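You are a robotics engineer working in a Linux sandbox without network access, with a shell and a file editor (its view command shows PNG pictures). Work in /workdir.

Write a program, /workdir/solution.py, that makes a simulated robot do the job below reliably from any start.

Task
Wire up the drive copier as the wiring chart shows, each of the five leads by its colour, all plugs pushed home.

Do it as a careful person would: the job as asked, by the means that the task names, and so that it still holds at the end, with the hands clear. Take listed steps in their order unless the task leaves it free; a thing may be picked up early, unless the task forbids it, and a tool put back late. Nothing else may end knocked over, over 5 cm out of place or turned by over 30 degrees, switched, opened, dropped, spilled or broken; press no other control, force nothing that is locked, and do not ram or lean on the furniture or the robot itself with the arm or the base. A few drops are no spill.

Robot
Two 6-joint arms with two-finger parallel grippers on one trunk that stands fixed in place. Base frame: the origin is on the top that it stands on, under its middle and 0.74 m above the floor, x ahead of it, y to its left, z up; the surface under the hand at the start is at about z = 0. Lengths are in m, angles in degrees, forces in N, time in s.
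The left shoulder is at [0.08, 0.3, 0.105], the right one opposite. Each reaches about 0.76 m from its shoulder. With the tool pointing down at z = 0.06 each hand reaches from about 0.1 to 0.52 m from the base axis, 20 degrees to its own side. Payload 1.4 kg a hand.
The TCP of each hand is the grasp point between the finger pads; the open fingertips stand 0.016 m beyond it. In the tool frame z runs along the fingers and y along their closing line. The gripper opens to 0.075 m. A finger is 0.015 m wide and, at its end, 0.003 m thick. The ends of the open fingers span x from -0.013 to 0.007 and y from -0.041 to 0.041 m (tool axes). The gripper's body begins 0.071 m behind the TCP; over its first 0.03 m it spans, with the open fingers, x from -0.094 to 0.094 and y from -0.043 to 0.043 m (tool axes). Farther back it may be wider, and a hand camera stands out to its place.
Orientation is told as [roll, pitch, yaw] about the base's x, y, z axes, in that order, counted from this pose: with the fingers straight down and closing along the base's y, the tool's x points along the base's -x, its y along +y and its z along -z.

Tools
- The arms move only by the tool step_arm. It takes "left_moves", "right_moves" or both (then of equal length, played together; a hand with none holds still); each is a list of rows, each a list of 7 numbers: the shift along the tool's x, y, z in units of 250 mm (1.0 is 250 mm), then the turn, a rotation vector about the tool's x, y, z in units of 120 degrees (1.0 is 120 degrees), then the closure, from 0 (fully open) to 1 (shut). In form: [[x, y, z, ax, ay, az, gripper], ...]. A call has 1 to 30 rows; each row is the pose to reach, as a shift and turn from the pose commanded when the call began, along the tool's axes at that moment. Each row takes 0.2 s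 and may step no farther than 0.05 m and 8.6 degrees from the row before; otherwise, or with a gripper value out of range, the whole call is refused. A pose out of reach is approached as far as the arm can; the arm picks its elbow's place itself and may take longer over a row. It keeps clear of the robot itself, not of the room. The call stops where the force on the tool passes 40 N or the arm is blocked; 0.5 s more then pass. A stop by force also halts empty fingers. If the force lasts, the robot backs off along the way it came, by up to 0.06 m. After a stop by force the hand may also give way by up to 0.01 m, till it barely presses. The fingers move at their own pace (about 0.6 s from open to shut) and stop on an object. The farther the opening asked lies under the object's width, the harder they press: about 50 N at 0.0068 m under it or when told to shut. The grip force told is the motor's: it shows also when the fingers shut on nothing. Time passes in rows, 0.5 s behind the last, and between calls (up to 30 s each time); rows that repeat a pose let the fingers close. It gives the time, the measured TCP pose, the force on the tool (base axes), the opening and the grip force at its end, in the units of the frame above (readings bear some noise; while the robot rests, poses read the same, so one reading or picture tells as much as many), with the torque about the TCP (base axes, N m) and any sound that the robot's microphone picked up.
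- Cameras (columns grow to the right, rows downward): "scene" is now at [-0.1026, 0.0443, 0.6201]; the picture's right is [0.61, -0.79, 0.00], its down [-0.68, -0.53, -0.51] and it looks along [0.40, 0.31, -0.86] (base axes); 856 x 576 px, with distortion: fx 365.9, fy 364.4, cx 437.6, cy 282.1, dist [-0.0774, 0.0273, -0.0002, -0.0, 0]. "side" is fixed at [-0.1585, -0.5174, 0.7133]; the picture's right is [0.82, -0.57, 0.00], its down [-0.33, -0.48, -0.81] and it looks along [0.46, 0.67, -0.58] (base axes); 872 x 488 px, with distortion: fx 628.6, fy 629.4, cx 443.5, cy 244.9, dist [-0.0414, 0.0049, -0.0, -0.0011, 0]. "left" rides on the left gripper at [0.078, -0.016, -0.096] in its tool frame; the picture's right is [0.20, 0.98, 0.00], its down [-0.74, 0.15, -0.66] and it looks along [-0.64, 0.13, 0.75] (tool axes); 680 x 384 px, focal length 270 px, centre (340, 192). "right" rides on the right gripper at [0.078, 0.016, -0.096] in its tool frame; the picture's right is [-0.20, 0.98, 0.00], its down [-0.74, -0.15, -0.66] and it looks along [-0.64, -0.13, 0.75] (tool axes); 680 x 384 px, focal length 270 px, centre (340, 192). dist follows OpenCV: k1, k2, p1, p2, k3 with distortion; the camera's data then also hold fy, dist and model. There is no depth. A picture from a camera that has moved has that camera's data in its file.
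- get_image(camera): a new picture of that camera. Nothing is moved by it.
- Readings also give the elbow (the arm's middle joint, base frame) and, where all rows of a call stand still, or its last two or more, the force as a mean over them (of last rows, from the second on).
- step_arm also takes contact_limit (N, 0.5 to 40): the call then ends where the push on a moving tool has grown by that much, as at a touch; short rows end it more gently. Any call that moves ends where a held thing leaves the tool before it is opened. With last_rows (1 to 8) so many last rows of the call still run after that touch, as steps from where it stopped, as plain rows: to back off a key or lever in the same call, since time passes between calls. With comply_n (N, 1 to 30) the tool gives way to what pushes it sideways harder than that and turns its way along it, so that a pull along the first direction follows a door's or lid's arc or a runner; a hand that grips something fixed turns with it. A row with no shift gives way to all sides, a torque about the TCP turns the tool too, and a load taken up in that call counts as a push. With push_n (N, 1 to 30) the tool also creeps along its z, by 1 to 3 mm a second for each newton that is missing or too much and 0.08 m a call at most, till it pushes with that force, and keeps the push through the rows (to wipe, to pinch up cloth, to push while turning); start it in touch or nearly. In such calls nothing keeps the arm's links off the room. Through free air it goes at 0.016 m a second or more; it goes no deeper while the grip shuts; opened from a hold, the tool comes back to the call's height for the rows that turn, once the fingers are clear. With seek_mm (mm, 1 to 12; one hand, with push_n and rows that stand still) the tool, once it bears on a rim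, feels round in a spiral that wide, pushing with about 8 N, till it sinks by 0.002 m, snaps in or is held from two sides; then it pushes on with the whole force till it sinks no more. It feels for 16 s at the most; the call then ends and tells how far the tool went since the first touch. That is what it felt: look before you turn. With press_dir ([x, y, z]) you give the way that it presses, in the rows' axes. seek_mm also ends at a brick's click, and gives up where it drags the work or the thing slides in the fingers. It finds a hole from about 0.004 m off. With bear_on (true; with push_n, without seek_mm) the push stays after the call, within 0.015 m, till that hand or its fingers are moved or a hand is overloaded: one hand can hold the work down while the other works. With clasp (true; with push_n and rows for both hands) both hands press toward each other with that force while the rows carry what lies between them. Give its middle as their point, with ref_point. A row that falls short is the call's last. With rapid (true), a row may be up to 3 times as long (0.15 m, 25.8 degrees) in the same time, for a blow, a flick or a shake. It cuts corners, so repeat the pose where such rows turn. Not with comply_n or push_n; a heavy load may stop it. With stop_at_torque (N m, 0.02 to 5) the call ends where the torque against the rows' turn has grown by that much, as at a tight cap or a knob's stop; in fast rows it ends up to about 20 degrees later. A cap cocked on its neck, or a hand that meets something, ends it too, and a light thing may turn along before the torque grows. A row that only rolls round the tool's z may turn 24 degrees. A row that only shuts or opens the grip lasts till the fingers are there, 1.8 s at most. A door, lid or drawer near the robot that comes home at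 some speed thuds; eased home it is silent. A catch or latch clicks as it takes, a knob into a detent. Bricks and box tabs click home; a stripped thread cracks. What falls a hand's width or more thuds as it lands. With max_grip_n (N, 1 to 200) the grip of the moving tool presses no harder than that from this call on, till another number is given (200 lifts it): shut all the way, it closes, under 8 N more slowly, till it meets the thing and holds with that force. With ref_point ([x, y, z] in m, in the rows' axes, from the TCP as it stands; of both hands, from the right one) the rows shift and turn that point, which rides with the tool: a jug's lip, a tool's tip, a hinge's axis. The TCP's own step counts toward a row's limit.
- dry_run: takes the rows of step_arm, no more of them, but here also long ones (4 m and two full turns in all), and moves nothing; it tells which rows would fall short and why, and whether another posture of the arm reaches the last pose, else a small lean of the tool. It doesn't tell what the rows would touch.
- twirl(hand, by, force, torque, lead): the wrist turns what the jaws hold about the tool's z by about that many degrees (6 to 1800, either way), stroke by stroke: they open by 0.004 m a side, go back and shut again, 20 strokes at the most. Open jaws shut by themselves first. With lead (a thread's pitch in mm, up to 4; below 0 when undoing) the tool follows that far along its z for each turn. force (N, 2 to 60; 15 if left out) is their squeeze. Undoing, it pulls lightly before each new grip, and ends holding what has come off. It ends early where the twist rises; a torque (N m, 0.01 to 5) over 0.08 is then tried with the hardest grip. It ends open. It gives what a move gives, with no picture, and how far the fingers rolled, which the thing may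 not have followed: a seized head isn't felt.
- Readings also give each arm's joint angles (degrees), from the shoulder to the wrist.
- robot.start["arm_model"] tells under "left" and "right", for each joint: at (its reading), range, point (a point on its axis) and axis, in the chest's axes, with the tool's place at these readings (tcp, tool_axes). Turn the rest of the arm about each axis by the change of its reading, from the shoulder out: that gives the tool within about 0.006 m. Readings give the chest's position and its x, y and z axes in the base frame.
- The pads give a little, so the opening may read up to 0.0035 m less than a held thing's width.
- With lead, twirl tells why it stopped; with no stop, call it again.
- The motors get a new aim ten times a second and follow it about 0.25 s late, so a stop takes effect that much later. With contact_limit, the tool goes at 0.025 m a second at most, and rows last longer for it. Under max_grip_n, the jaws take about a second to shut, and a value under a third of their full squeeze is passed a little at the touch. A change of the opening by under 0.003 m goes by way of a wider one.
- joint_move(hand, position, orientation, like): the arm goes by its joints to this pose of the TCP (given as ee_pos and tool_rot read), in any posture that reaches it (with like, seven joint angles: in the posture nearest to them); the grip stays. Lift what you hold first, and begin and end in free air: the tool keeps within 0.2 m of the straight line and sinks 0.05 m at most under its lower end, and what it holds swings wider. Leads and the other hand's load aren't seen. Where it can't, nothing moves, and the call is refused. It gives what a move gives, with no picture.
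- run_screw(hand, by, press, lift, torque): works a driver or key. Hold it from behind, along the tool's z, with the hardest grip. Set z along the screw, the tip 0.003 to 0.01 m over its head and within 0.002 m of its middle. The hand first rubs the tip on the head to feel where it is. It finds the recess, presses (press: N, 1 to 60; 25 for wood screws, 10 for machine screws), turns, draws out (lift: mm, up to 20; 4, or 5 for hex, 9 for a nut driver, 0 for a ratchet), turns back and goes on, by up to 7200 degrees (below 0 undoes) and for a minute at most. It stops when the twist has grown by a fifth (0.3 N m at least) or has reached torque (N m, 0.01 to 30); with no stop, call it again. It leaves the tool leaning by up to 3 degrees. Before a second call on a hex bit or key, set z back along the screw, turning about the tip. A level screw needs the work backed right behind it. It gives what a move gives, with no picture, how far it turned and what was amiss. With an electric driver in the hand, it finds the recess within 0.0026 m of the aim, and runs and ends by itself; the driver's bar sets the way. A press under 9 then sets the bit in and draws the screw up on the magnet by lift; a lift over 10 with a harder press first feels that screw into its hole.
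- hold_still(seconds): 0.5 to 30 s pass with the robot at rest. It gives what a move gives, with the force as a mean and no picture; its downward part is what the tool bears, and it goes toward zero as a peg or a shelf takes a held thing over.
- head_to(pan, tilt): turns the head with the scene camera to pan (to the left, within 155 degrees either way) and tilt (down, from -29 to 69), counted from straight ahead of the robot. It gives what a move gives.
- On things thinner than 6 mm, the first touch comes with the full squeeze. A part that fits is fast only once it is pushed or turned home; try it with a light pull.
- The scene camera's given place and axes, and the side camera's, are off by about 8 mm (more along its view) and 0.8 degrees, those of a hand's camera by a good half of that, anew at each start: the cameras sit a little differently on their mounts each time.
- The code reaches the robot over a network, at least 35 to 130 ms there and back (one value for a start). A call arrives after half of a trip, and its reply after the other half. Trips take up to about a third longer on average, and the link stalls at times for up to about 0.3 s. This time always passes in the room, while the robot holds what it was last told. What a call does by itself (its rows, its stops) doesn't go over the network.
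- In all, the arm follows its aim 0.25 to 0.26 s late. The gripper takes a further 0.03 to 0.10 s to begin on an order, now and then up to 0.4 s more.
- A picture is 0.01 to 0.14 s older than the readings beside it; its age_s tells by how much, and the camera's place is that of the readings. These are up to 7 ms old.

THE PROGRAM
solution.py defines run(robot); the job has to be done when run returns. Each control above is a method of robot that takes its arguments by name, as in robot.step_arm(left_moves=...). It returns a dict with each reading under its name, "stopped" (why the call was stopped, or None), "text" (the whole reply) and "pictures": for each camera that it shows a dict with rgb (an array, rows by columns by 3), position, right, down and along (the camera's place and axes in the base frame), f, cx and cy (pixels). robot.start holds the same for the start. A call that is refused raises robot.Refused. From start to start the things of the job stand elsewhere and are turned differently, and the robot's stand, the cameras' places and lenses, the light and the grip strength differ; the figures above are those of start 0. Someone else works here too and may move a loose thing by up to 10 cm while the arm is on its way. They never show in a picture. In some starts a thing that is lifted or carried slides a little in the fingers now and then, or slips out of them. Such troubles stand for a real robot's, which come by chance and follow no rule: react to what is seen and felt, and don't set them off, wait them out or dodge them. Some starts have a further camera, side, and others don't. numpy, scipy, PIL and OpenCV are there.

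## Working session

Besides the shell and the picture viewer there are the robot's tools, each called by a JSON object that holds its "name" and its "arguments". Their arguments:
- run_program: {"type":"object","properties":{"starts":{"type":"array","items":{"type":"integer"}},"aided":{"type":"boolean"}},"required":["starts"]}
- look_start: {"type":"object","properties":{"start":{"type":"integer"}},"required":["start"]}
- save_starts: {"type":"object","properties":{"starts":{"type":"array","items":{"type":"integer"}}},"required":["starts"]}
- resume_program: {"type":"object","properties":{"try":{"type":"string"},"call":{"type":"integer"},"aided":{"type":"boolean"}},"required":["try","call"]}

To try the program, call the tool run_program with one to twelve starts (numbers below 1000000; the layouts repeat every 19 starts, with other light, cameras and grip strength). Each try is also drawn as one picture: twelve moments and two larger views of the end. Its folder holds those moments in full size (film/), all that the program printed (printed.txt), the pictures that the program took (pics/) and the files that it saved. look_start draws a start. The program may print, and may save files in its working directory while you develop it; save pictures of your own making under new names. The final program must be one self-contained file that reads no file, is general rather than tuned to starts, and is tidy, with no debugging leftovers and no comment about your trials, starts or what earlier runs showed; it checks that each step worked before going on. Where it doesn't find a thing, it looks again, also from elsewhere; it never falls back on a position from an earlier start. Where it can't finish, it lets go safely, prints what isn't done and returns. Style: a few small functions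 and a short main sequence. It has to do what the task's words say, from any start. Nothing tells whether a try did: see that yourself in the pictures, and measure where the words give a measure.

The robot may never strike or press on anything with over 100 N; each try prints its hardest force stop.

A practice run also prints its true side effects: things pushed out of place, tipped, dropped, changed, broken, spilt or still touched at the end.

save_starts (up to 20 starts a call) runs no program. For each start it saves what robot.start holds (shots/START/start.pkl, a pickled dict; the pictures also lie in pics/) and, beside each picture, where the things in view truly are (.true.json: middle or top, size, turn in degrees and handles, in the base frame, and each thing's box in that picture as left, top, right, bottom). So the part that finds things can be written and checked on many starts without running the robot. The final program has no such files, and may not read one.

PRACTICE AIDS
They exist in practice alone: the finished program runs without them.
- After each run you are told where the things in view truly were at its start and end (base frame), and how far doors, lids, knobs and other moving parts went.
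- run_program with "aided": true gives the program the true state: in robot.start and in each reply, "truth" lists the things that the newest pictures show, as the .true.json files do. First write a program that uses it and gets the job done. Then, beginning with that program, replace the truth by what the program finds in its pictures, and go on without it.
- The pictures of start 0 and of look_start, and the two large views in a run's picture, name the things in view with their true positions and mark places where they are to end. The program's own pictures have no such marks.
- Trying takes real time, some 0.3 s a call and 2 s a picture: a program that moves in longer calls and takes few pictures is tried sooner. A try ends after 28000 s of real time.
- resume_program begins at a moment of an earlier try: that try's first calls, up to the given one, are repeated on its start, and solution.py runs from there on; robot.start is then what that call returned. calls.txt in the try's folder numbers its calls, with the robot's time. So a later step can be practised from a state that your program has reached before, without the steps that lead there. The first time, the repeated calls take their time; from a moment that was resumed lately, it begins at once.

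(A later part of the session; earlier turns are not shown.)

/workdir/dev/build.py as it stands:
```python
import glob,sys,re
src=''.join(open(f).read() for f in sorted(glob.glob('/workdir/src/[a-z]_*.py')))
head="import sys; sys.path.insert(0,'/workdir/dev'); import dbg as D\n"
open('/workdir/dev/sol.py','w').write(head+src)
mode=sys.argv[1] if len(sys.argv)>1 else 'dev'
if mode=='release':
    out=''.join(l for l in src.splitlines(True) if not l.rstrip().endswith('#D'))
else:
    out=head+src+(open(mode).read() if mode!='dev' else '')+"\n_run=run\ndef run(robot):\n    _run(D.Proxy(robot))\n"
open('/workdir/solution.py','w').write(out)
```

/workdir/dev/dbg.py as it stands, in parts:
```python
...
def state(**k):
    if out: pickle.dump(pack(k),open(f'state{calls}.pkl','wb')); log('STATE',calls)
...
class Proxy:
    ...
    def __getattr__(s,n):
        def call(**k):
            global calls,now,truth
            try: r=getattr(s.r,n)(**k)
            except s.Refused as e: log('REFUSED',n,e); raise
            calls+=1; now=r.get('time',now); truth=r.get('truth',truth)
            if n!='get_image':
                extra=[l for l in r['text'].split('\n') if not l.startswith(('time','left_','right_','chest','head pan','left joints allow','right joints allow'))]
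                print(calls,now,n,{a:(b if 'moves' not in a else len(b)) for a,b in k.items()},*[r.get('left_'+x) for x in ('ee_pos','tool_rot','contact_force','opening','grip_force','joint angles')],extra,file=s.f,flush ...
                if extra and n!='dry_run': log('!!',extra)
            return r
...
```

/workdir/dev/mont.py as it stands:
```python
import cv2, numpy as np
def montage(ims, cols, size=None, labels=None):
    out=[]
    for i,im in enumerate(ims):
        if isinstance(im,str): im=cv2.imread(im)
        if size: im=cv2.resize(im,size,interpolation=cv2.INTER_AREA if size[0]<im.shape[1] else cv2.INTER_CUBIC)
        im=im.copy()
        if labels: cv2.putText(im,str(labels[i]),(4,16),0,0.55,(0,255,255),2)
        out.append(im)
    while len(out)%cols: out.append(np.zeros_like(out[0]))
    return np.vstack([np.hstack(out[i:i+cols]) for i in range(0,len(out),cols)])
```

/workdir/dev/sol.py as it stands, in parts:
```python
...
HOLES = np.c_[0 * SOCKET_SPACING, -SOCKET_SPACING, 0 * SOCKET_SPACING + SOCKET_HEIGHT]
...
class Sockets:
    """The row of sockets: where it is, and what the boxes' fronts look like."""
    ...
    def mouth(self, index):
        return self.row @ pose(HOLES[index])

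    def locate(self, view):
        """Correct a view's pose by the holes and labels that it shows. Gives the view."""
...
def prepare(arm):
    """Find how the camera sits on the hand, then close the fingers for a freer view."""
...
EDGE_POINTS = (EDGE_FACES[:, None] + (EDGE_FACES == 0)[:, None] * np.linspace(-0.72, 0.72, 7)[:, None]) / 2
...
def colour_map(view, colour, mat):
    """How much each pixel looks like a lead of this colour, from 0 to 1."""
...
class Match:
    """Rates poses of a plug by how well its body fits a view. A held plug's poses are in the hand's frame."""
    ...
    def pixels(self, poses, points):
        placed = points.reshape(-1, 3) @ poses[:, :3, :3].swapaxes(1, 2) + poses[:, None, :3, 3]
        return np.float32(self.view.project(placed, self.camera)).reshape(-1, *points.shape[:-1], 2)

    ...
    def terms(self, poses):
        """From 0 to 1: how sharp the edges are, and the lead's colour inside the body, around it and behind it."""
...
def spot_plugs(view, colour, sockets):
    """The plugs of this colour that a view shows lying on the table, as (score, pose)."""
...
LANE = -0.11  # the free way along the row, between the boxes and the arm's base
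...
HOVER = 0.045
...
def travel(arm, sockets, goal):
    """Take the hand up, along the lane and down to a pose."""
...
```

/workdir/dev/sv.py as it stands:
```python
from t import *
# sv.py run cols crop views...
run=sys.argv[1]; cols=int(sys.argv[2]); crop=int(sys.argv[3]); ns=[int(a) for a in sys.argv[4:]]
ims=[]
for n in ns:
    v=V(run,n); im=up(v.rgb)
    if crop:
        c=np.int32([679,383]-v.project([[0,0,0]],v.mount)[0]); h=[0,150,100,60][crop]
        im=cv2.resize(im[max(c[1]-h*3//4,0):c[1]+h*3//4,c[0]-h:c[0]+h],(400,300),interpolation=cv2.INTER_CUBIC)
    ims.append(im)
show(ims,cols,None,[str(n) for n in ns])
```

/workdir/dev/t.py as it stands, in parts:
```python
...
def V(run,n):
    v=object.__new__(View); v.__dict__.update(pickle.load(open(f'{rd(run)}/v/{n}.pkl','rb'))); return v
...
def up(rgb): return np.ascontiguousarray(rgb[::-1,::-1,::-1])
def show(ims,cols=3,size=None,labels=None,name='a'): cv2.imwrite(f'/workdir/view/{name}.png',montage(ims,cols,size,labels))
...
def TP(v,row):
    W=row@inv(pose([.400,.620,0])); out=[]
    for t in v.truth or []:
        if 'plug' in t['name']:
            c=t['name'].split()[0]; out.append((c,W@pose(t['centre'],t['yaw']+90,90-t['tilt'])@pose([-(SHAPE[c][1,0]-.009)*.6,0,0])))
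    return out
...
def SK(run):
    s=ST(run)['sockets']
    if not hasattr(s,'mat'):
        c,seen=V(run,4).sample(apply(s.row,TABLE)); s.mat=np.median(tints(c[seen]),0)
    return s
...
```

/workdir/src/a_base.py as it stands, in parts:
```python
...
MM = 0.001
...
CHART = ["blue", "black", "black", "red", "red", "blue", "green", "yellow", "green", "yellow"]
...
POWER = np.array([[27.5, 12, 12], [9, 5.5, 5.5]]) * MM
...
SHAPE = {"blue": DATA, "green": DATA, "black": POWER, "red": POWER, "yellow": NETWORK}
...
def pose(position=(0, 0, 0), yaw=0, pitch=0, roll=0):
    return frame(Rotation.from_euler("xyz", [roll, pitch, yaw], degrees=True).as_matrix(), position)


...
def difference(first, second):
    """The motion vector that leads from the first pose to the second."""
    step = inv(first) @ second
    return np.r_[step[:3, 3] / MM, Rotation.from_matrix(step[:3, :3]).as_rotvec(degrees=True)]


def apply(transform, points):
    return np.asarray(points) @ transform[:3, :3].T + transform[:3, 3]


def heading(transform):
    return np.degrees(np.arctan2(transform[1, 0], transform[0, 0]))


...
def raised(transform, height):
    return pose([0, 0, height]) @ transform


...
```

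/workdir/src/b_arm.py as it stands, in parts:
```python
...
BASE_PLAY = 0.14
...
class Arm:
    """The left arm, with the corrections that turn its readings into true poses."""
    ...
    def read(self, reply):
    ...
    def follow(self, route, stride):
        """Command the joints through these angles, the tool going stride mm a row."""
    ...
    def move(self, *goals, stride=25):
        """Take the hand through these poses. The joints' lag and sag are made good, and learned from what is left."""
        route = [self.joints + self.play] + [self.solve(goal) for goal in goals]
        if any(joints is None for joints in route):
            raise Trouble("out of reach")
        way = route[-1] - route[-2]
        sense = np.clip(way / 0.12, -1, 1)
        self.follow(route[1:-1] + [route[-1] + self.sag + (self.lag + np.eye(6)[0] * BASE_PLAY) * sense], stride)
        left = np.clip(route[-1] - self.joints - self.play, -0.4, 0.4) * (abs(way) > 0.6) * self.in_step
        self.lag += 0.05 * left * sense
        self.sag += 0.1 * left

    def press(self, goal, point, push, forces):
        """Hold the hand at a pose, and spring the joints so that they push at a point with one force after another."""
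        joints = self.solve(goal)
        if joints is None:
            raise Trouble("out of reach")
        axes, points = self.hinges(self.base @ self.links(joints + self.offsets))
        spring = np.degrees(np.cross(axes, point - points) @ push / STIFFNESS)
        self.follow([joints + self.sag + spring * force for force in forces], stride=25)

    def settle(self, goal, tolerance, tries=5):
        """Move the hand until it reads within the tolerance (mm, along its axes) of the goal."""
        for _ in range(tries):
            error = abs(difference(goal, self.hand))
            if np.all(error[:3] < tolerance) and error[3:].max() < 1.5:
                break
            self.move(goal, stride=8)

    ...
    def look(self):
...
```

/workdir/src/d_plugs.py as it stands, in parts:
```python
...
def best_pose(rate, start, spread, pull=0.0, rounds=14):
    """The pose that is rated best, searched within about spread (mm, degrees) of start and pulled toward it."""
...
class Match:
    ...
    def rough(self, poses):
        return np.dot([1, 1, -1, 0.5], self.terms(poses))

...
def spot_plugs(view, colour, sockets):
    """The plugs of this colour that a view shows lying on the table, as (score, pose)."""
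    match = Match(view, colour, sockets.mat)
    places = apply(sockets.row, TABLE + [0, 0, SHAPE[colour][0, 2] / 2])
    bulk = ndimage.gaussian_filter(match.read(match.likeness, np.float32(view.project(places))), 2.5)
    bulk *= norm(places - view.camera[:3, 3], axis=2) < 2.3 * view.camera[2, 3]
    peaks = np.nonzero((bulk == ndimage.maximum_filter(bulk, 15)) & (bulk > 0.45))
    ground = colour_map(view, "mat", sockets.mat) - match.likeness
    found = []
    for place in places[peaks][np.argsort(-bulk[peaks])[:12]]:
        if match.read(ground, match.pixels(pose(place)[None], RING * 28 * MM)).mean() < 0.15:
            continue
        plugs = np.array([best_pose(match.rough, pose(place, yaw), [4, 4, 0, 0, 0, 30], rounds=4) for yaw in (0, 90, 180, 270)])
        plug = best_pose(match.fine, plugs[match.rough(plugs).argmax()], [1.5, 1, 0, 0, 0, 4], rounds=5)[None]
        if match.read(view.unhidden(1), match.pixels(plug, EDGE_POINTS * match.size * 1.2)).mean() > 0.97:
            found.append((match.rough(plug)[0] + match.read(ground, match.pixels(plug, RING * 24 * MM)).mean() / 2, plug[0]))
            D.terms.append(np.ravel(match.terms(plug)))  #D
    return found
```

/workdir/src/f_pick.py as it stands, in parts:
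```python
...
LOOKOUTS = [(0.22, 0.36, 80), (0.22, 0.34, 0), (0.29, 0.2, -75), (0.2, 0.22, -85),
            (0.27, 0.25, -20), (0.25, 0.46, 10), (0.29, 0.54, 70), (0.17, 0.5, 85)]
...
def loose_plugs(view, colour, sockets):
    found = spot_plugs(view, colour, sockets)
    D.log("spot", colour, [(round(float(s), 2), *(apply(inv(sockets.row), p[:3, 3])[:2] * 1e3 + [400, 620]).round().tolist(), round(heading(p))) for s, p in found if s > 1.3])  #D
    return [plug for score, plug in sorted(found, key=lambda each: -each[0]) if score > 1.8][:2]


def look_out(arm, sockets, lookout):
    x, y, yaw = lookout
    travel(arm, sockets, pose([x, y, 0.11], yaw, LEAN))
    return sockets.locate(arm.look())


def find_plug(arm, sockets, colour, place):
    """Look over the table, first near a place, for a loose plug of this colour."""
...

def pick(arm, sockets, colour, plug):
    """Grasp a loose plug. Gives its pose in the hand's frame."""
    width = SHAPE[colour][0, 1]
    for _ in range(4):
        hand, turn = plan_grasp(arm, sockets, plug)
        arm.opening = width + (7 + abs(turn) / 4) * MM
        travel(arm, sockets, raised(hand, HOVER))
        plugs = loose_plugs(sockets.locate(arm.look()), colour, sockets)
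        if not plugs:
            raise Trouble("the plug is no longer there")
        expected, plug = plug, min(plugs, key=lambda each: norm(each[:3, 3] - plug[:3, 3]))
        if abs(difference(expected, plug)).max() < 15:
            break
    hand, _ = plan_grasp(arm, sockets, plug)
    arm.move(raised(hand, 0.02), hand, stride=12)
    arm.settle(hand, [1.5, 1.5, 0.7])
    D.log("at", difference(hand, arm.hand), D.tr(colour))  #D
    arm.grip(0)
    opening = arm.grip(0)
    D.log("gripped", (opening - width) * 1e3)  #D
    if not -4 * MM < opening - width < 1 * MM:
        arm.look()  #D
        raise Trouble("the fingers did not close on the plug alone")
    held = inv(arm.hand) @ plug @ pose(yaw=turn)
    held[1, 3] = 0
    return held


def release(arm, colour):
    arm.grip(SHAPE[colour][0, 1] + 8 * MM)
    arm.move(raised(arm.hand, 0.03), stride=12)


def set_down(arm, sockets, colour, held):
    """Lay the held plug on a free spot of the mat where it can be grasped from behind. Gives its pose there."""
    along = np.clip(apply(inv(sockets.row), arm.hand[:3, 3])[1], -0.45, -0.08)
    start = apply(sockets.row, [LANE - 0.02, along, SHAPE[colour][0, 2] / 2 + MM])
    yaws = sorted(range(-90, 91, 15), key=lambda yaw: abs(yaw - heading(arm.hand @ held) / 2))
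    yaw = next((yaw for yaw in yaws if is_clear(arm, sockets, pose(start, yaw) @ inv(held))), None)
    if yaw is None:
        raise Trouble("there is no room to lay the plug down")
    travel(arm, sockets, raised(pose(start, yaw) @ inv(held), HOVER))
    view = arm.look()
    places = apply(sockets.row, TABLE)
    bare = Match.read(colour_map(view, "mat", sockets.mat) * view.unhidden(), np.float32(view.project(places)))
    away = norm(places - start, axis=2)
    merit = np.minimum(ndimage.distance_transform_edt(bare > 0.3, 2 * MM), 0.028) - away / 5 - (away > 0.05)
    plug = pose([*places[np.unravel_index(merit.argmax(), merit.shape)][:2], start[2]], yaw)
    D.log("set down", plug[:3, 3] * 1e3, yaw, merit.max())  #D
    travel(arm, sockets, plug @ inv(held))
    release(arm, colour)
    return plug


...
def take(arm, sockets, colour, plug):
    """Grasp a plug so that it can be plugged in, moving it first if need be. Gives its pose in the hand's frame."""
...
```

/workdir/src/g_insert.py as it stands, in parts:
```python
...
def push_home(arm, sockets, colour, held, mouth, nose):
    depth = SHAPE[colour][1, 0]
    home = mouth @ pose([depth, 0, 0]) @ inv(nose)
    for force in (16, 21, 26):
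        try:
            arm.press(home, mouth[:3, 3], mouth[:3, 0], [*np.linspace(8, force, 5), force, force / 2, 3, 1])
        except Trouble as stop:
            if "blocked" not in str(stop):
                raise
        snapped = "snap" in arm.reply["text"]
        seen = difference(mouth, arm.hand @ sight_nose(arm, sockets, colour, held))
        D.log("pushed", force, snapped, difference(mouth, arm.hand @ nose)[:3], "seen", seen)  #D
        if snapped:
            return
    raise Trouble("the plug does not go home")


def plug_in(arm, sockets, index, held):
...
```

```bash
cd /workdir; grep -v -E "locate|STATE|calib|held" runs/016_start2/log.txt | cut -c1-190
```

```text
[6s c7 v2] mount [-0.48 -3.82 -0.39 -0.15  0.17  0.17]
[26s c28 v13] ========= 7 yellow [0.34 0.38 0.47 0.37 0.37 0.33] [-0.03  0.08 -0.11  0.06 -0.04  0.01]
[32s c30 v14] spot yellow [(2.52, 359.0, 544.0, 93)]
[32s c31 v14] grasp 0 0 -10
[34s c33 v15] spot yellow [(2.48, 360.0, 543.0, 93)]
[34s c34 v15] grasp 0 0 -10
[37s c36 v15] at [ 0.23  0.14  0.57 -0.25  0.22 -0.11] (359,546,7|4,90,h13) (313,155,7|177,90,h13)
[39s c38 v15] gripped -1.2
[45s c41 v16] approach [-1.57  0.1  -1.84] [ 0.   -0.05  0.92]
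[48s c43 v16] approach [-1.85  0.58 -1.84] [ 0.   -0.34  1.84]
[51s c46 v17] approach [-0.91  0.12  1.8 ] [ 0.   -0.4   0.94]
[53s c48 v17] approach [-2.47 -0.66 -0.35] [ 0.   -0.07  1.12]
[54s c50 v18] pressed [7.47 1.18 2.52] seen [ 5.46  0.23  0.29  2.31 -1.24  0.  ]
[58s c51 v18] !! ['heard: snap']
[58s c52 v19] pushed 16 True [11.63  0.56  0.45] seen [11.48  0.27  0.09  0.86  0.22  0.3 ]
[60s c54 v19] ========= 9 yellow [0.34 0.42 0.55 0.44 0.37 0.33] [-0.03  0.01 -0.12  0.01 -0.04  0.01]
[64s c56 v20] spot yellow [(2.5, 312.0, 146.0, -99)]
[64s c57 v20] grasp 0 0 0
[67s c59 v21] spot yellow [(2.49, 312.0, 144.0, -101)]
[67s c60 v21] grasp 0 0 0
[69s c61 v21] at [-1.28 -0.76  0.6  -0.22  0.52  0.2 ] (388,321,26|-90,90,h14) (311,143,7|169,90,h13)
[71s c63 v21] gripped -1.1
[77s c66 v22] approach [-0.61 -1.88 -0.93] [0.   0.94 0.46]
[79s c68 v22] approach [ 0.44  1.16 -0.63] [0.   0.36 0.78]
[80s c70 v23] pressed [8.25 1.66 2.99] seen [ 8.06  0.98 -0.18 -1.33 -1.4   0.72]
[84s c71 v23] !! ['heard: snap']
[84s c72 v24] pushed 16 True [12.38  0.07  1.04] seen [12.17 -0.02  0.02  1.36 -0.25  0.2 ]
[86s c74 v24] ========= 4 red [0.34 0.43 0.57 0.47 0.35 0.33] [-0.02 -0.02 -0.11  0.02  0.02  0.01]
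[90s c76 v25] spot red [(2.19, 329.0, 222.0, -65)]
[90s c77 v25] grasp 0 0 0
[92s c79 v26] spot red [(2.47, 329.0, 221.0, -73)]
[92s c80 v26] grasp 0 0 0
[98s c86 v26] at [ 0.43  0.23  0.99 -0.03 -0.25  0.05] (296,613,6|-87,90,h12) (329,221,6|67,90,h12)
[100s c88 v26] gripped -1.2
[106s c91 v27] approach [-1.02  1.02  0.28] [ 0.   -0.51 -0.14]
[107s c93 v28] pressed [5.21 1.44 1.87] seen [ 2.9  -0.02  0.11 -0.31 -1.07 -0.06]
[110s c94 v28] !! ['heard: snap']
[110s c95 v29] pushed 16 True [9.26 1.42 0.12] seen [ 8.71 -0.18  0.25  0.5  -0.58  0.28]
[113s c97 v29] ========= 3 red [0.36 0.45 0.57 0.5  0.36 0.35] [ 0.01  0.01 -0.11 -0.03  0.04  0.05]
[116s c99 v30] spot red []
[119s c101 v31] spot red [(2.38, 307.0, 645.0, 40), (2.05, 404.0, 435.0, 3)]
[119s c102 v31] grasp 0 0 0
[122s c104 v32] spot red [(2.4, 308.0, 645.0, 40)]
[122s c105 v32] grasp 0 0 0
[127s c109 v32] at [-0.01  0.58 -0.03  0.18 -0.02  0.07] (307,645,6|148,90,h12) (385,435,26|78,91,h13)
[129s c111 v32] gripped -1.0
[134s c114 v33] approach [-0.26  0.17  0.31] [ 0.   -0.08 -0.16]
[135s c116 v34] pressed [3.9  0.18 2.07] seen [ 2.17  0.08  0.    2.44  0.18 -0.09]
[138s c117 v34] !! ['heard: snap']
[138s c118 v35] pushed 16 True [8.45 0.26 0.71] seen [ 8.4   0.04 -0.2   2.36  0.52  0.02]
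[141s c120 v35] ========= 8 green [0.36 0.47 0.57 0.53 0.35 0.35] [ 0.    0.01 -0.11  0.01  0.02  0.05]
[145s c122 v36] spot green [(2.44, 258.0, 140.0, -90)]
[145s c123 v36] grasp 0 0 0
[147s c125 v37] spot green [(2.44, 259.0, 140.0, -90)]
[147s c126 v37] grasp 0 0 0
[150s c128 v37] at [-0.89 -0.11 -0.03 -0.21  0.    0.14] (246,534,5|1,90,h10) (258,140,5|-178,90,h10)
[152s c130 v37] gripped -1.5
[158s c133 v38] approach [-1.07 -0.43 -1.4 ] [0.   0.22 0.7 ]
[159s c135 v39] pressed [5.81 0.05 2.42] seen [ 3.78 -0.34  0.52 -0.89 -1.84  0.41]
[162s c136 v39] !! ['heard: snap']
[162s c137 v40] pushed 16 True [ 9.75 -1.95  0.68] seen [ 8.72 -0.14  0.16  0.03 -0.36  0.07]
[165s c139 v40] ========= 6 green [0.36 0.46 0.59 0.57 0.35 0.36] [-0.    0.01 -0.14 -0.03  0.02  0.03]
[169s c141 v41] spot green [(2.17, 248.0, 538.0, 85)]
[169s c142 v41] grasp 0 0 0
[171s c144 v42] spot green [(2.02, 249.0, 537.0, 86)]
[171s c145 v42] grasp 0 0 0
[173s c146 v42] at [0.81 1.01 0.27 0.08 0.35 0.  ] (247,536,5|-5,90,h10) (385,252,26|-90,91,h11)
[176s c148 v42] gripped -1.3
[181s c151 v43] approach [-2.22  0.75 -0.36] [ 0.   -0.38  0.18]
[182s c153 v44] pressed [1.63 0.63 2.27] seen [ 1.74  0.06  0.12  0.27  1.22 -0.17]
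[186s c154 v44] !! ['heard: snap']
[186s c155 v45] pushed 16 True [6.38 0.3  1.53] seen [7.41 0.05 0.21 0.51 2.17 0.06]
[188s c157 v45] ========= 2 black [0.36 0.47 0.62 0.59 0.35 0.36] [ 0.    0.09 -0.22 -0.    0.02  0.03]
[192s c159 v46] spot black []
[195s c161 v47] spot black []
[199s c163 v48] spot black [(2.17, 227.0, 241.0, -70), (1.47, 390.0, 183.0, 176)]
[199s c164 v48] grasp 0 0 0
[201s c166 v49] spot black [(2.41, 228.0, 239.0, -72)]
[201s c167 v49] grasp 0 0 0
[204s c169 v49] at [-0.27 -0.27 -0.02 -0.15  0.11  0.05] (172,630,6|8,90,h12) (227,239,6|-161,90,h12)
[206s c171 v49] gripped -1.4
[213s c174 v50] approach [-0.78  1.21  0.64] [ 0.   -0.61 -0.32]
[214s c176 v51] pressed [3.49 0.71 2.02] seen [ 3.84  0.15 -0.53  1.18  0.7   0.3 ]
[217s c177 v51] !! ['heard: snap']
[217s c178 v52] pushed 16 True [7.7  1.21 0.29] seen [ 9.33 -0.02 -0.33 -1.04  0.84  0.25]
[220s c180 v52] ========= 1 black [0.36 0.48 0.62 0.58 0.33 0.36] [-0.01  0.07 -0.17  0.02 -0.02  0.04]
[223s c182 v53] spot black [(1.96, 174.0, 666.0, 103)]
[223s c183 v53] grasp 0 0 0
[226s c185 v54] spot black [(1.65, 168.0, 683.0, 102)]
[226s c185 v54] TROUBLE the plug is no longer there
[232s c189 v55] spot black [(2.01, 175.0, 666.0, 101)]
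[232s c190 v55] grasp 0 0 0
[235s c192 v56] spot black [(2.29, 172.0, 670.0, 100)]
[235s c193 v56] grasp 0 0 0
[238s c194 v56] !! ['stops so far: 1, the hardest at 40 N', 'stopped in row 6 (left hand): the force on the tool passed its limit at 40 N (the readings are from after the stop); the commande
[238s c194 v56] TROUBLE stopped in row 6 (left hand): the force on the tool passed its limit at 40 N (the readings are from after the stop); the commanded pose is now the measured one
[239s c195 v56] !! ['stops so far: 1, the hardest at 40 N']
[240s c196 v56] !! ['stops so far: 1, the hardest at 40 N']
[242s c197 v56] !! ['stops so far: 1, the hardest at 40 N']
[242s c198 v56] !! ['stops so far: 1, the hardest at 40 N']
[246s c199 v56] !! ['stops so far: 1, the hardest at 40 N']
[246s c200 v57] spot black [(1.4, 388.0, 528.0, 131), (1.95, 174.0, 666.0, 102)]
[246s c201 v57] grasp 0 0 0
[249s c202 v57] !! ['stops so far: 1, the hardest at 40 N']
[249s c203 v58] spot black [(1.66, 168.0, 683.0, 102)]
[249s c203 v58] TROUBLE the plug is no longer there
[251s c204 v58] !! ['stops so far: 1, the hardest at 40 N']
[252s c205 v58] !! ['stops so far: 1, the hardest at 40 N']
[252s c205 v58] ========= 5 blue [0.36 0.51 0.6  0.54 0.33 0.36] [-0.01  0.   -0.14 -0.06 -0.02  0.04]
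[258s c206 v58] !! ['stops so far: 1, the hardest at 40 N']
[258s c207 v59] spot blue [(2.4, 182.0, 148.0, -90)]
[258s c208 v59] grasp 0 0 0
[261s c209 v59] !! ['stops so far: 1, the hardest at 40 N']
[261s c210 v60] spot blue [(2.39, 183.0, 146.0, -90)]
[261s c211 v60] grasp 0 0 0
[263s c212 v60] !! ['stops so far: 1, the hardest at 40 N']
[264s c213 v60] !! ['stops so far: 1, the hardest at 40 N']
[264s c214 v60] !! ['stops so far: 1, the hardest at 40 N']
[264s c214 v60] at [0.47 0.72 0.66 0.42 0.02 0.06] (167,539,5|-9,90,h10) (182,146,5|-178,90,h10)
[266s c215 v60] !! ['stops so far: 1, the hardest at 40 N']
[267s c216 v60] !! ['stops so far: 1, the hardest at 40 N']
[267s c216 v60] gripped -1.2
[271s c217 v60] !! ['stops so far: 1, the hardest at 40 N']
[273s c219 v61] !! ['stops so far: 1, the hardest at 40 N']
[273s c219 v61] approach [-1.   -0.42  0.16] [ 0.    0.21 -0.08]
[274s c220 v61] !! ['stops so far: 1, the hardest at 40 N']
[274s c221 v62] pressed [5.61 0.52 2.08] seen [ 2.21  0.16  0.05 -0.24 -0.76 -0.35]
[277s c222 v62] !! ['heard: snap', 'stops so far: 1, the hardest at 40 N']
[277s c223 v63] pushed 16 True [10.    0.4   0.68] seen [ 8.05  0.19  0.11 -0.82 -0.16  0.3 ]
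[279s c224 v63] !! ['stops so far: 1, the hardest at 40 N']
[280s c225 v63] !! ['stops so far: 1, the hardest at 40 N']
[280s c225 v63] ========= 0 blue [0.37 0.54 0.59 0.54 0.34 0.37] [ 0.01  0.05 -0.2   0.    0.03  0.06]
[283s c226 v63] !! ['stops so far: 1, the hardest at 40 N']
[283s c227 v64] spot blue [(2.44, 163.0, 558.0, 61)]
[283s c228 v64] grasp 0 0 0
[287s c229 v64] !! ['stops so far: 1, the hardest at 40 N']
[287s c230 v65] spot blue [(2.32, 165.0, 558.0, 61)]
[287s c231 v65] grasp 0 0 0
[289s c232 v65] !! ['stops so far: 1, the hardest at 40 N']
[289s c232 v65] at [-0.07 -0.08  0.27 -0.11 -0.03  0.13] (163,556,5|-28,90,h10) (385,397,26|-90,91,h11)
[290s c233 v65] !! ['stops so far: 1, the hardest at 40 N']
[291s c234 v65] !! ['stops so far: 1, the hardest at 40 N']
[291s c234 v65] gripped -1.4
[295s c235 v65] !! ['stops so far: 1, the hardest at 40 N']
[297s c237 v66] !! ['stops so far: 1, the hardest at 40 N']
[297s c237 v66] approach [ 0.02  0.48 -0.15] [ 0.   -0.24  0.08]
[298s c238 v66] !! ['stops so far: 1, the hardest at 40 N']
[298s c239 v67] pressed [ 5.52 -0.95  1.95] seen [ 3.58 -0.53  0.1   1.34 -0.59 -0.84]
[301s c240 v67] !! ['stops so far: 1, the hardest at 40 N']
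[301s c241 v68] pushed 16 False [7.48 0.09 0.76] seen [ 6.78 -0.33  0.25  1.33 -0.18 -0.08]
[305s c242 v68] !! ['heard: snap', 'stops so far: 1, the hardest at 40 N']
[305s c243 v69] pushed 21 True [9.2  0.13 0.66] seen [ 8.41 -0.44  0.24  1.26 -0.1  -0.41]
[306s c244 v69] !! ['stops so far: 1, the hardest at 40 N']
[307s c245 v69] !! ['stops so far: 1, the hardest at 40 N']
[311s c246 v69] !! ['stops so far: 1, the hardest at 40 N']
```

View /workdir/runs/016_start2/film.png

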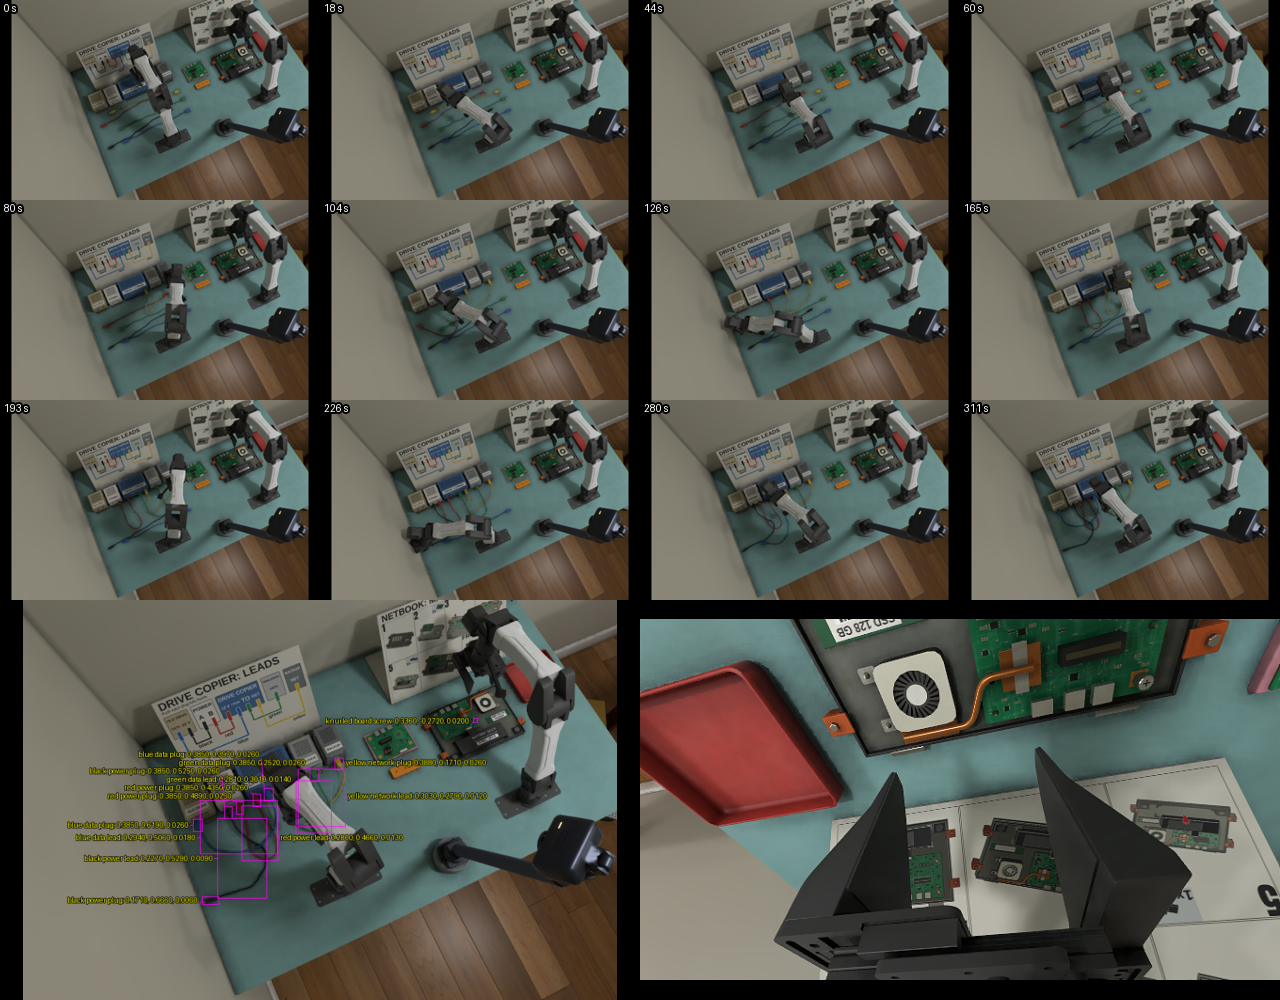

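```bash
cd /workdir && sed -i "s/'left joints allow','right joints allow'))/'left joints allow','right joints allow','stops so far'))/" dev/dbg.py; awk '$1>=183 && $1<=198' runs/016_start2/replies.txt | cut -c1-520; cd dev; python3 sv.py '016*' 2 0 31 54 56 53
```

```text
183 222.6 dry_run {'left_moves': 2} None None None None None None ['every row is in reach']
184 226.2 step_arm {'left_moves': 13} [0.1722, 0.652, 0.0708] [2.9, -37.2, 98.3] [3.7, -3.9, 1.8] 0.0192 1.1 [-65.8, 3.8, 0.0, 117.4, 27.6, 111.5, 27.4] []
186 227.4 step_arm {'left_moves': 2, 'max_grip_n': 200} [0.172, 0.652, 0.0707] [2.9, -37.1, 98.3] [3.1, -1.3, 0.5] 0.0192 0.4 [-65.8, 3.8, 0.0, 117.4, 27.6, 111.5, 27.4] []
187 228.8 step_arm {'left_moves': 4} [0.1723, 0.65, 0.0989] [3.5, -36.6, 97.9] [-0.6, -1.9, -1.4] 0.0195 0.1 [-65.5, 2.4, 0.0, 112.0, 35.1, 111.7, 27.5] []
188 231.8 step_arm {'left_moves': 12} [0.2881, 0.5615, 0.127] [2.3, -4.4, 68.1] [-0.6, -0.5, 1.0] 0.0027 0.2 [-49.5, 22.9, 0.0, 75.9, 77.7, 93.6, 18.5] []
190 231.8 dry_run {'left_moves': 2} None None None None None None ['every row is in reach']
191 235.4 step_arm {'left_moves': 13} [0.1744, 0.6524, 0.0704] [2.8, -36.7, 96.0] [3.8, -4.5, 1.4] 0.0191 1.1 [-66.0, 3.8, 0.0, 117.3, 27.2, 109.9, 25.3] []
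193 235.4 dry_run {'left_moves': 2} None None None None None None ['every row is in reach']
194 237.6 step_arm {'left_moves': 6} [0.173, 0.6555, 0.0491] [1.9, -38.8, 95.6] [0.3, -0.6, 1.3] 0.0187 0.1 [-66.3, 4.3, 0.0, 123.1, 18.4, 109.6, 23.8] ['stops so far: 1, the hardest at 40 N', 'stopped in row 6 (left hand): the force on the tool passed its limit at 40 N (the readings are from after the stop); the commanded pose is now the measured one']
195 239.1 step_arm {'left_moves': 2, 'max_grip_n': 200} [0.1732, 0.6561, 0.0494] [1.8, -39.0, 95.7] [0.5, 0.4, 1.2] 0.0197 0.0 [-66.4, 4.3, 0.0, 123.1, 18.2, 109.6, 23.8] ['stops so far: 1, the hardest at 40 N']
196 240.4 step_arm {'left_moves': 4} [0.1733, 0.6542, 0.075] [2.2, -38.3, 95.4] [-0.2, 0.3, -1.9] 0.0197 0.0 [-66.3, 2.4, 0.0, 118.5, 25.4, 109.6, 23.9] ['stops so far: 1, the hardest at 40 N']
197 241.7 step_arm {'left_moves': 1} [0.1731, 0.6545, 0.0746] [2.2, -38.3, 95.4] [0.3, -0.4, -0.2] 0.0014 0.0 [-66.3, 2.5, 0.0, 118.6, 25.3, 109.6, 23.9] ['stops so far: 1, the hardest at 40 N']
198 242.5 joint_move {'hand': 'left', 'position': [0.1733031906649194, 0.6541999688135228, 0.08515551353745549], 'like': [-66.23888889919598, 1.7980572739740424, 0.0, 116.79114825392028, 27.733729601891177, 109.59240001452167, 23.92172401189249], 'orientation': [2.2106054807214353, -38.32279887670288, 95.37428408902508]} [0.1732, 0.6527, 0.0785] [2.7, -37.6, 95.0] [0.3, 0.2, -0.4] 0.0014 0.0 [-66.2, 2.4, 0.0, 117.4, 27.3, 109.6, 23.9] ['stops so far: 1, the hardest at 40 N']
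```

View /workdir/view/a.png

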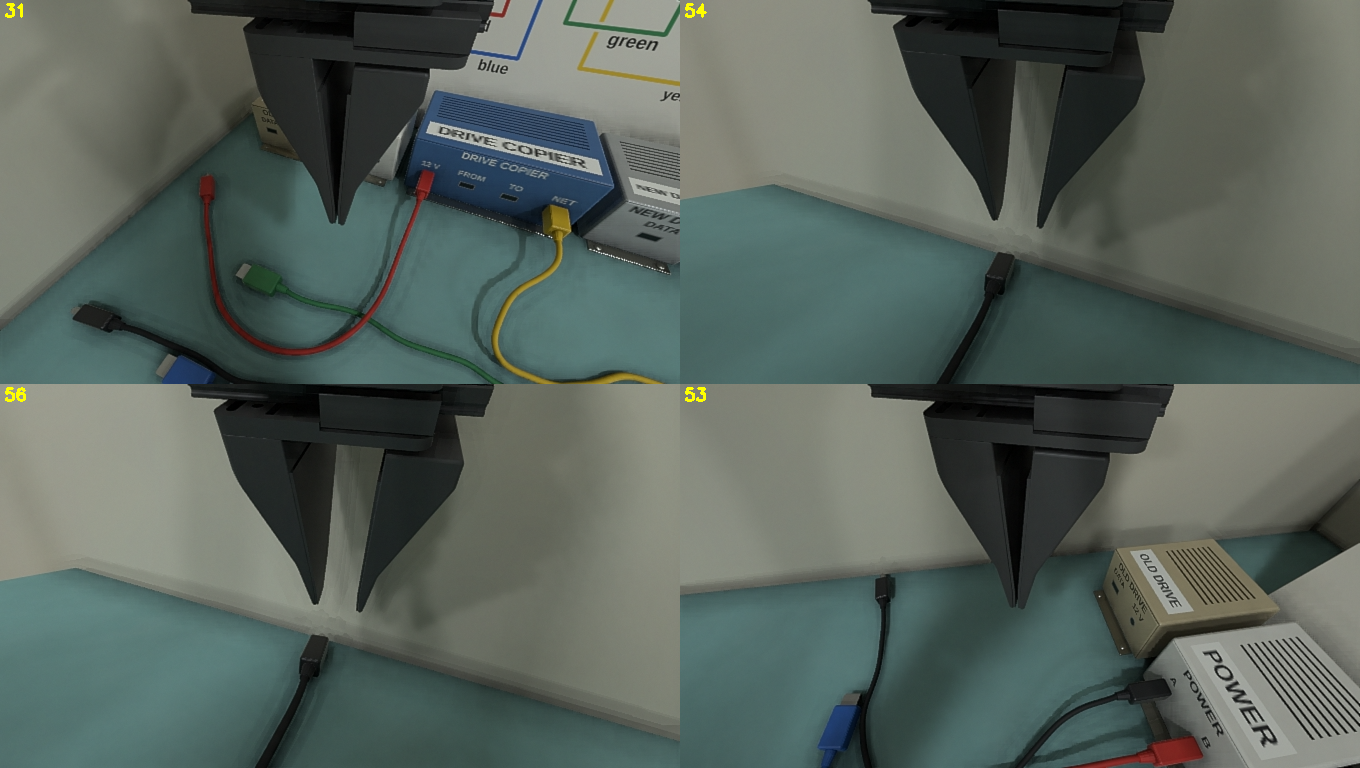

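```bash
cd /workdir/dev && cat > e11.py <<'E'
from t import *
run=sys.argv[1]; S=SK(run); ims=[]
for a in sys.argv[2:]:
    n,c=a.split(':'); v=V(run,int(n)); os.environ['QUIET']='1'; S.locate(v)
    M=Match(v,c,S.mat); g=colour_map(v,'mat',S.mat)
    im=v.rgb.copy(); lk=np.uint8(np.dstack([M.likeness,g*.4,M.likeness])*255)
    for cc,P in TP(v,S.row):
        if cc==c: print(n,'true',P[:3,3]*1e3,round(heading(P)),np.ravel(M.terms(P[None])))
    for s,P in spot_plugs(v,c,S):
        print(n,'found %.2f'%s,P[:3,3]*1e3,round(heading(P)),np.ravel(M.terms(P[None])))
        for p in M.pixels(P[None],EDGE_POINTS*M.size).reshape(-1,2): im[int(round(np.clip(p[1],0,383))),int(round(np.clip(p[0],0,679)))]=(255,0,255) if s>1.8 else (255,255,0)
    ims+=[up(im),up(lk)]
show(ims,2)
E
python3 e11.py '016*' 54:black 46:black 30:red
```

```text
54 true [167.75 657.03   6.  ] 100 [0.39 0.78 0.19 1.  ]
54 true [376.92 514.31  26.  ] -1 [0. 0. 0. 0.]
54 found 1.65 [161.71 675.23   6.  ] 102 [0.38 0.85 0.26 0.96]
46 true [165.3  622.06   6.  ] 97 [0. 0. 0. 0.]
46 true [215.23 230.38   6.  ] -72 [0.11 0.32 0.03 0.  ]
30 true [300.48 635.31   6.  ] -123 [0.26 0.   0.07 0.  ]
30 true [375.75 424.32  26.  ] 167 [0. 0. 0. 0.]
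```

View /workdir/view/a.png

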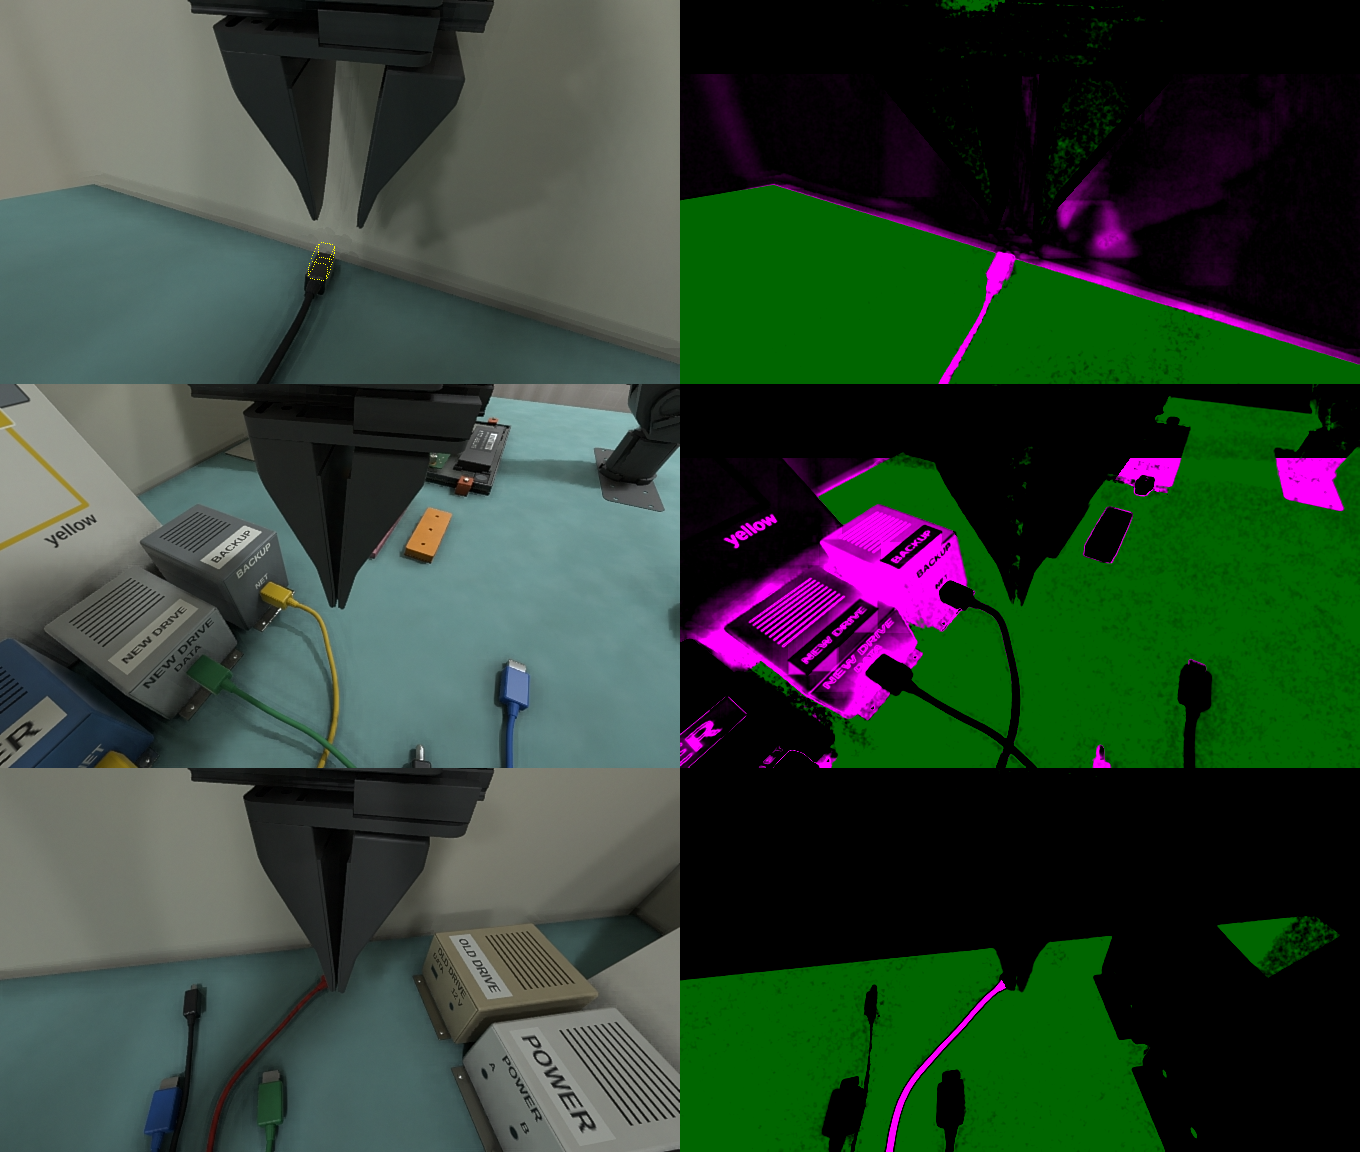

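```bash
cd /workdir && python3 - <<'E'
p='src/d_plugs.py'; s=open(p).read()
s=s.replace('''        plug = best_pose(match.fine, plugs[match.rough(plugs).argmax()], [1.5, 1, 0, 0, 0, 4], rounds=5)[None]
''','''        plug = best_pose(match.rough, plugs[match.rough(plugs).argmax()], [9, 1.5, 0, 0, 0, 6], rounds=4)
        plug = best_pose(match.fine, plug, [1.5, 1, 0, 0, 0, 4], rounds=5)[None]
''')
open(p,'w').write(s)
p='src/b_arm.py'; s=open(p).read()
a=s.index("        way = route[-1] - route[-2]\n"); b=s.index("    def press(")
s=s[:a]+'''        ways = np.diff(route, axis=0)
        senses = np.clip(ways / 0.12, -1, 1)
        self.follow(route[1:] + self.sag + (self.lag + np.eye(6)[0] * BASE_PLAY) * senses, stride)
        left = np.clip(route[-1] - self.joints - self.play, -0.4, 0.4) * (abs(ways[-1]) > 0.6) * self.in_step
        self.lag += 0.05 * left * senses[-1]
        self.sag += 0.1 * left

'''+s[b:]
s=s.replace("self.move(goal, stride=8)","self.move(goal, stride=3)")
open(p,'w').write(s)
p='src/f_pick.py'; s=open(p).read()
s=s.replace("    arm.move(raised(hand, 0.02), hand, stride=12)\n","    lower(arm, hand)\n")
s=s.replace('''def pick(''','''def lower(arm, hand):
    """Bring the hand down to a pose, ever more slowly."""
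    arm.move(*(raised(hand, height * MM) for height in (20, 10, 6, 3, 0)), stride=10)


def pick(''')
s=s.replace("    travel(arm, sockets, plug @ inv(held))\n","    travel(arm, sockets, raised(plug @ inv(held), HOVER))\n    lower(arm, plug @ inv(held))\n")
s=s.replace("    return [plug for score, plug in sorted(found, key=lambda each: -each[0]) if score > 1.8][:2]",
"    found.sort(key=lambda each: -each[0])\n    return [plug for score, plug in found if score > 1.8 and (inv(sockets.row) @ plug)[0, 3] < -15 * MM][:2]")
open(p,'w').write(s)
p='src/g_insert.py'; s=open(p).read()
s=s.replace("(16, 21, 26)","(18, 23, 28)")
s+='''def sight_plug(view, sockets, index):
    """The pose of the plug in a socket, or None if there is none."""
    colour = CHART[index]
    match = Match(view, colour, sockets.mat)
    home = sockets.mouth(index) @ pose([-SHAPE[colour][0, 0] / 2, 0, 0])
    plug = best_pose(match.rough, home @ pose([-2 * MM, 0, 0]), [3, 0.3, 0.3, 20 if SHAPE[colour] is POWER else 2, 1.5, 1.5], pull=0.004)
    plug = best_pose(match.fine, plug, [1.5, 0.2, 0.2, 3, 1, 1], pull=0.004)
    D.log("inspect", index, difference(home, plug), np.ravel(match.terms(plug[None])))  #D
    return plug if match.rough(plug[None])[0] > 1.3 else None


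def inspect(arm, sockets, index):
    arm.opening = 2 * MM
    travel(arm, sockets, sockets.mouth(index) @ pose([-0.035, -0.03 * (index == 0), 0.05], 10 * (index == 0), 15))
    return sight_plug(sockets.locate(arm.look()), sockets, index)


'''
open(p,'w').write(s)
E
cat > src/z_main.py <<'E'
# ---------------------------------------------------------------- the job

def survey(arm, sockets):
    """For each socket, where the plug for it lies: of a lead's two plugs, the left one goes into the left socket."""
    seen = {colour: [] for colour in SHAPE}
    for lookout in LOOKOUTS[:4]:
        view = look_out(arm, sockets, lookout)
        for colour, places in seen.items():
            places += [plug[:3, 3] for plug in loose_plugs(view, colour, sockets)]
    places = []
    for index, colour in enumerate(CHART):
        side = apply(sockets.row, [LANE, 0 if index == CHART.index(colour) else HOLES[-1, 1], 0])
        places.append(min([place for place in seen[colour] if norm(place - side) < 0.25], default=side, key=lambda place: norm(place - side)))
    return np.array(places)


def work_order(sockets, places):
    """The leads nearest to the boxes come first. Of each lead, that end comes first which least disturbs the other."""
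    x, y, _ = apply(inv(sockets.row), places).T
    ends = [[index for index, each in enumerate(CHART) if each == colour] for colour in SHAPE]
    order = []
    for left, right in sorted(ends, key=lambda pair: -x[pair].mean()):
        drags = norm(places[right] - sockets.mouth(left)[:3, 3]) > 0.45
        order += [right, left] if drags else [left, right]
    return order


def run(robot):
    arm = Arm(robot)
    prepare(arm)
    sockets = Sockets(arm)
    places = survey(arm, sockets)
    for index in work_order(sockets, places):
        colour = CHART[index]
        D.log("=========", index, colour, arm.lag, arm.sag)  #D
        D.state(arm=arm, sockets=sockets)  #D
        for _ in range(3):
            try:
                plug_in(arm, sockets, index, take(arm, sockets, colour, find_plug(arm, sockets, colour, places[index])))
                break
            except Trouble as trouble:
                D.log("TROUBLE", trouble)  #D
                release(arm, colour)
    for index in range(10):
        inspect(arm, sockets, index)
    look_out(arm, sockets, LOOKOUTS[1])
E
cat > dev/sum.py <<'E'
import sys,glob,re
for run in sorted(glob.glob(f'/workdir/runs/{sys.argv[1]}'),key=lambda s:(s.split('_start')[0],int(s.split('start')[-1]))):
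    o=''; notes=[]
    for l in open(run+'/log.txt'):
        m=re.match(r'\[(\d+)s c(\d+) v(-?\d+)\] (\S+) ?(.*)',l)
        if not m: continue
        t,c,v,k,r=m.groups()
        if k.startswith('===='): o+=' |'+r.split()[0]+':'; cur=r.split()[0]; first=True
        elif k=='approach': o+='a'
        elif k=='pressed': o+='p'
        elif k=='pushed': o+='H' if 'True' in r else 'h'
        elif k=='gripped': o+='G'
        elif k=='set': o+='D'
        elif k=='TROUBLE': o+='!'; notes.append(f'   {cur} c{c} v{v} {r[:90]}')
        elif k=='!!' and r!="['heard: snap']": notes.append(f'   c{c} v{v} {r[:130]}')
        elif k in('REFUSED','NOTE'): notes.append(f'   c{c} v{v} {k} {r[:130]}')
    print(run.split('/')[-1],f'{t}s c{c}',o); print(*notes,sep='\n') if notes else 0
    pr=open(run+'/printed.txt').read().strip()
    if pr: print('   >>',pr[-400:])
E
python3 dev/build.py dev; cd dev; python3 e11.py '016*' 54:black 58:black
```

```text
54 true [167.75 657.03   6.  ] 100 [0.39 0.78 0.19 1.  ]
54 true [376.92 514.31  26.  ] -1 [0. 0. 0. 0.]
54 found 2.25 [166.09 662.35   6.  ] 100 [0.59 0.96 0.11 0.98]
58 true [167.75 657.03   6.  ] 100 [0.4  0.79 0.18 1.  ]
58 true [376.92 514.31  26.  ] -1 [0. 0. 0. 0.]
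58 found 2.29 [166.17 662.13   6.  ] 100 [0.61 0.98 0.1  1.  ]
```

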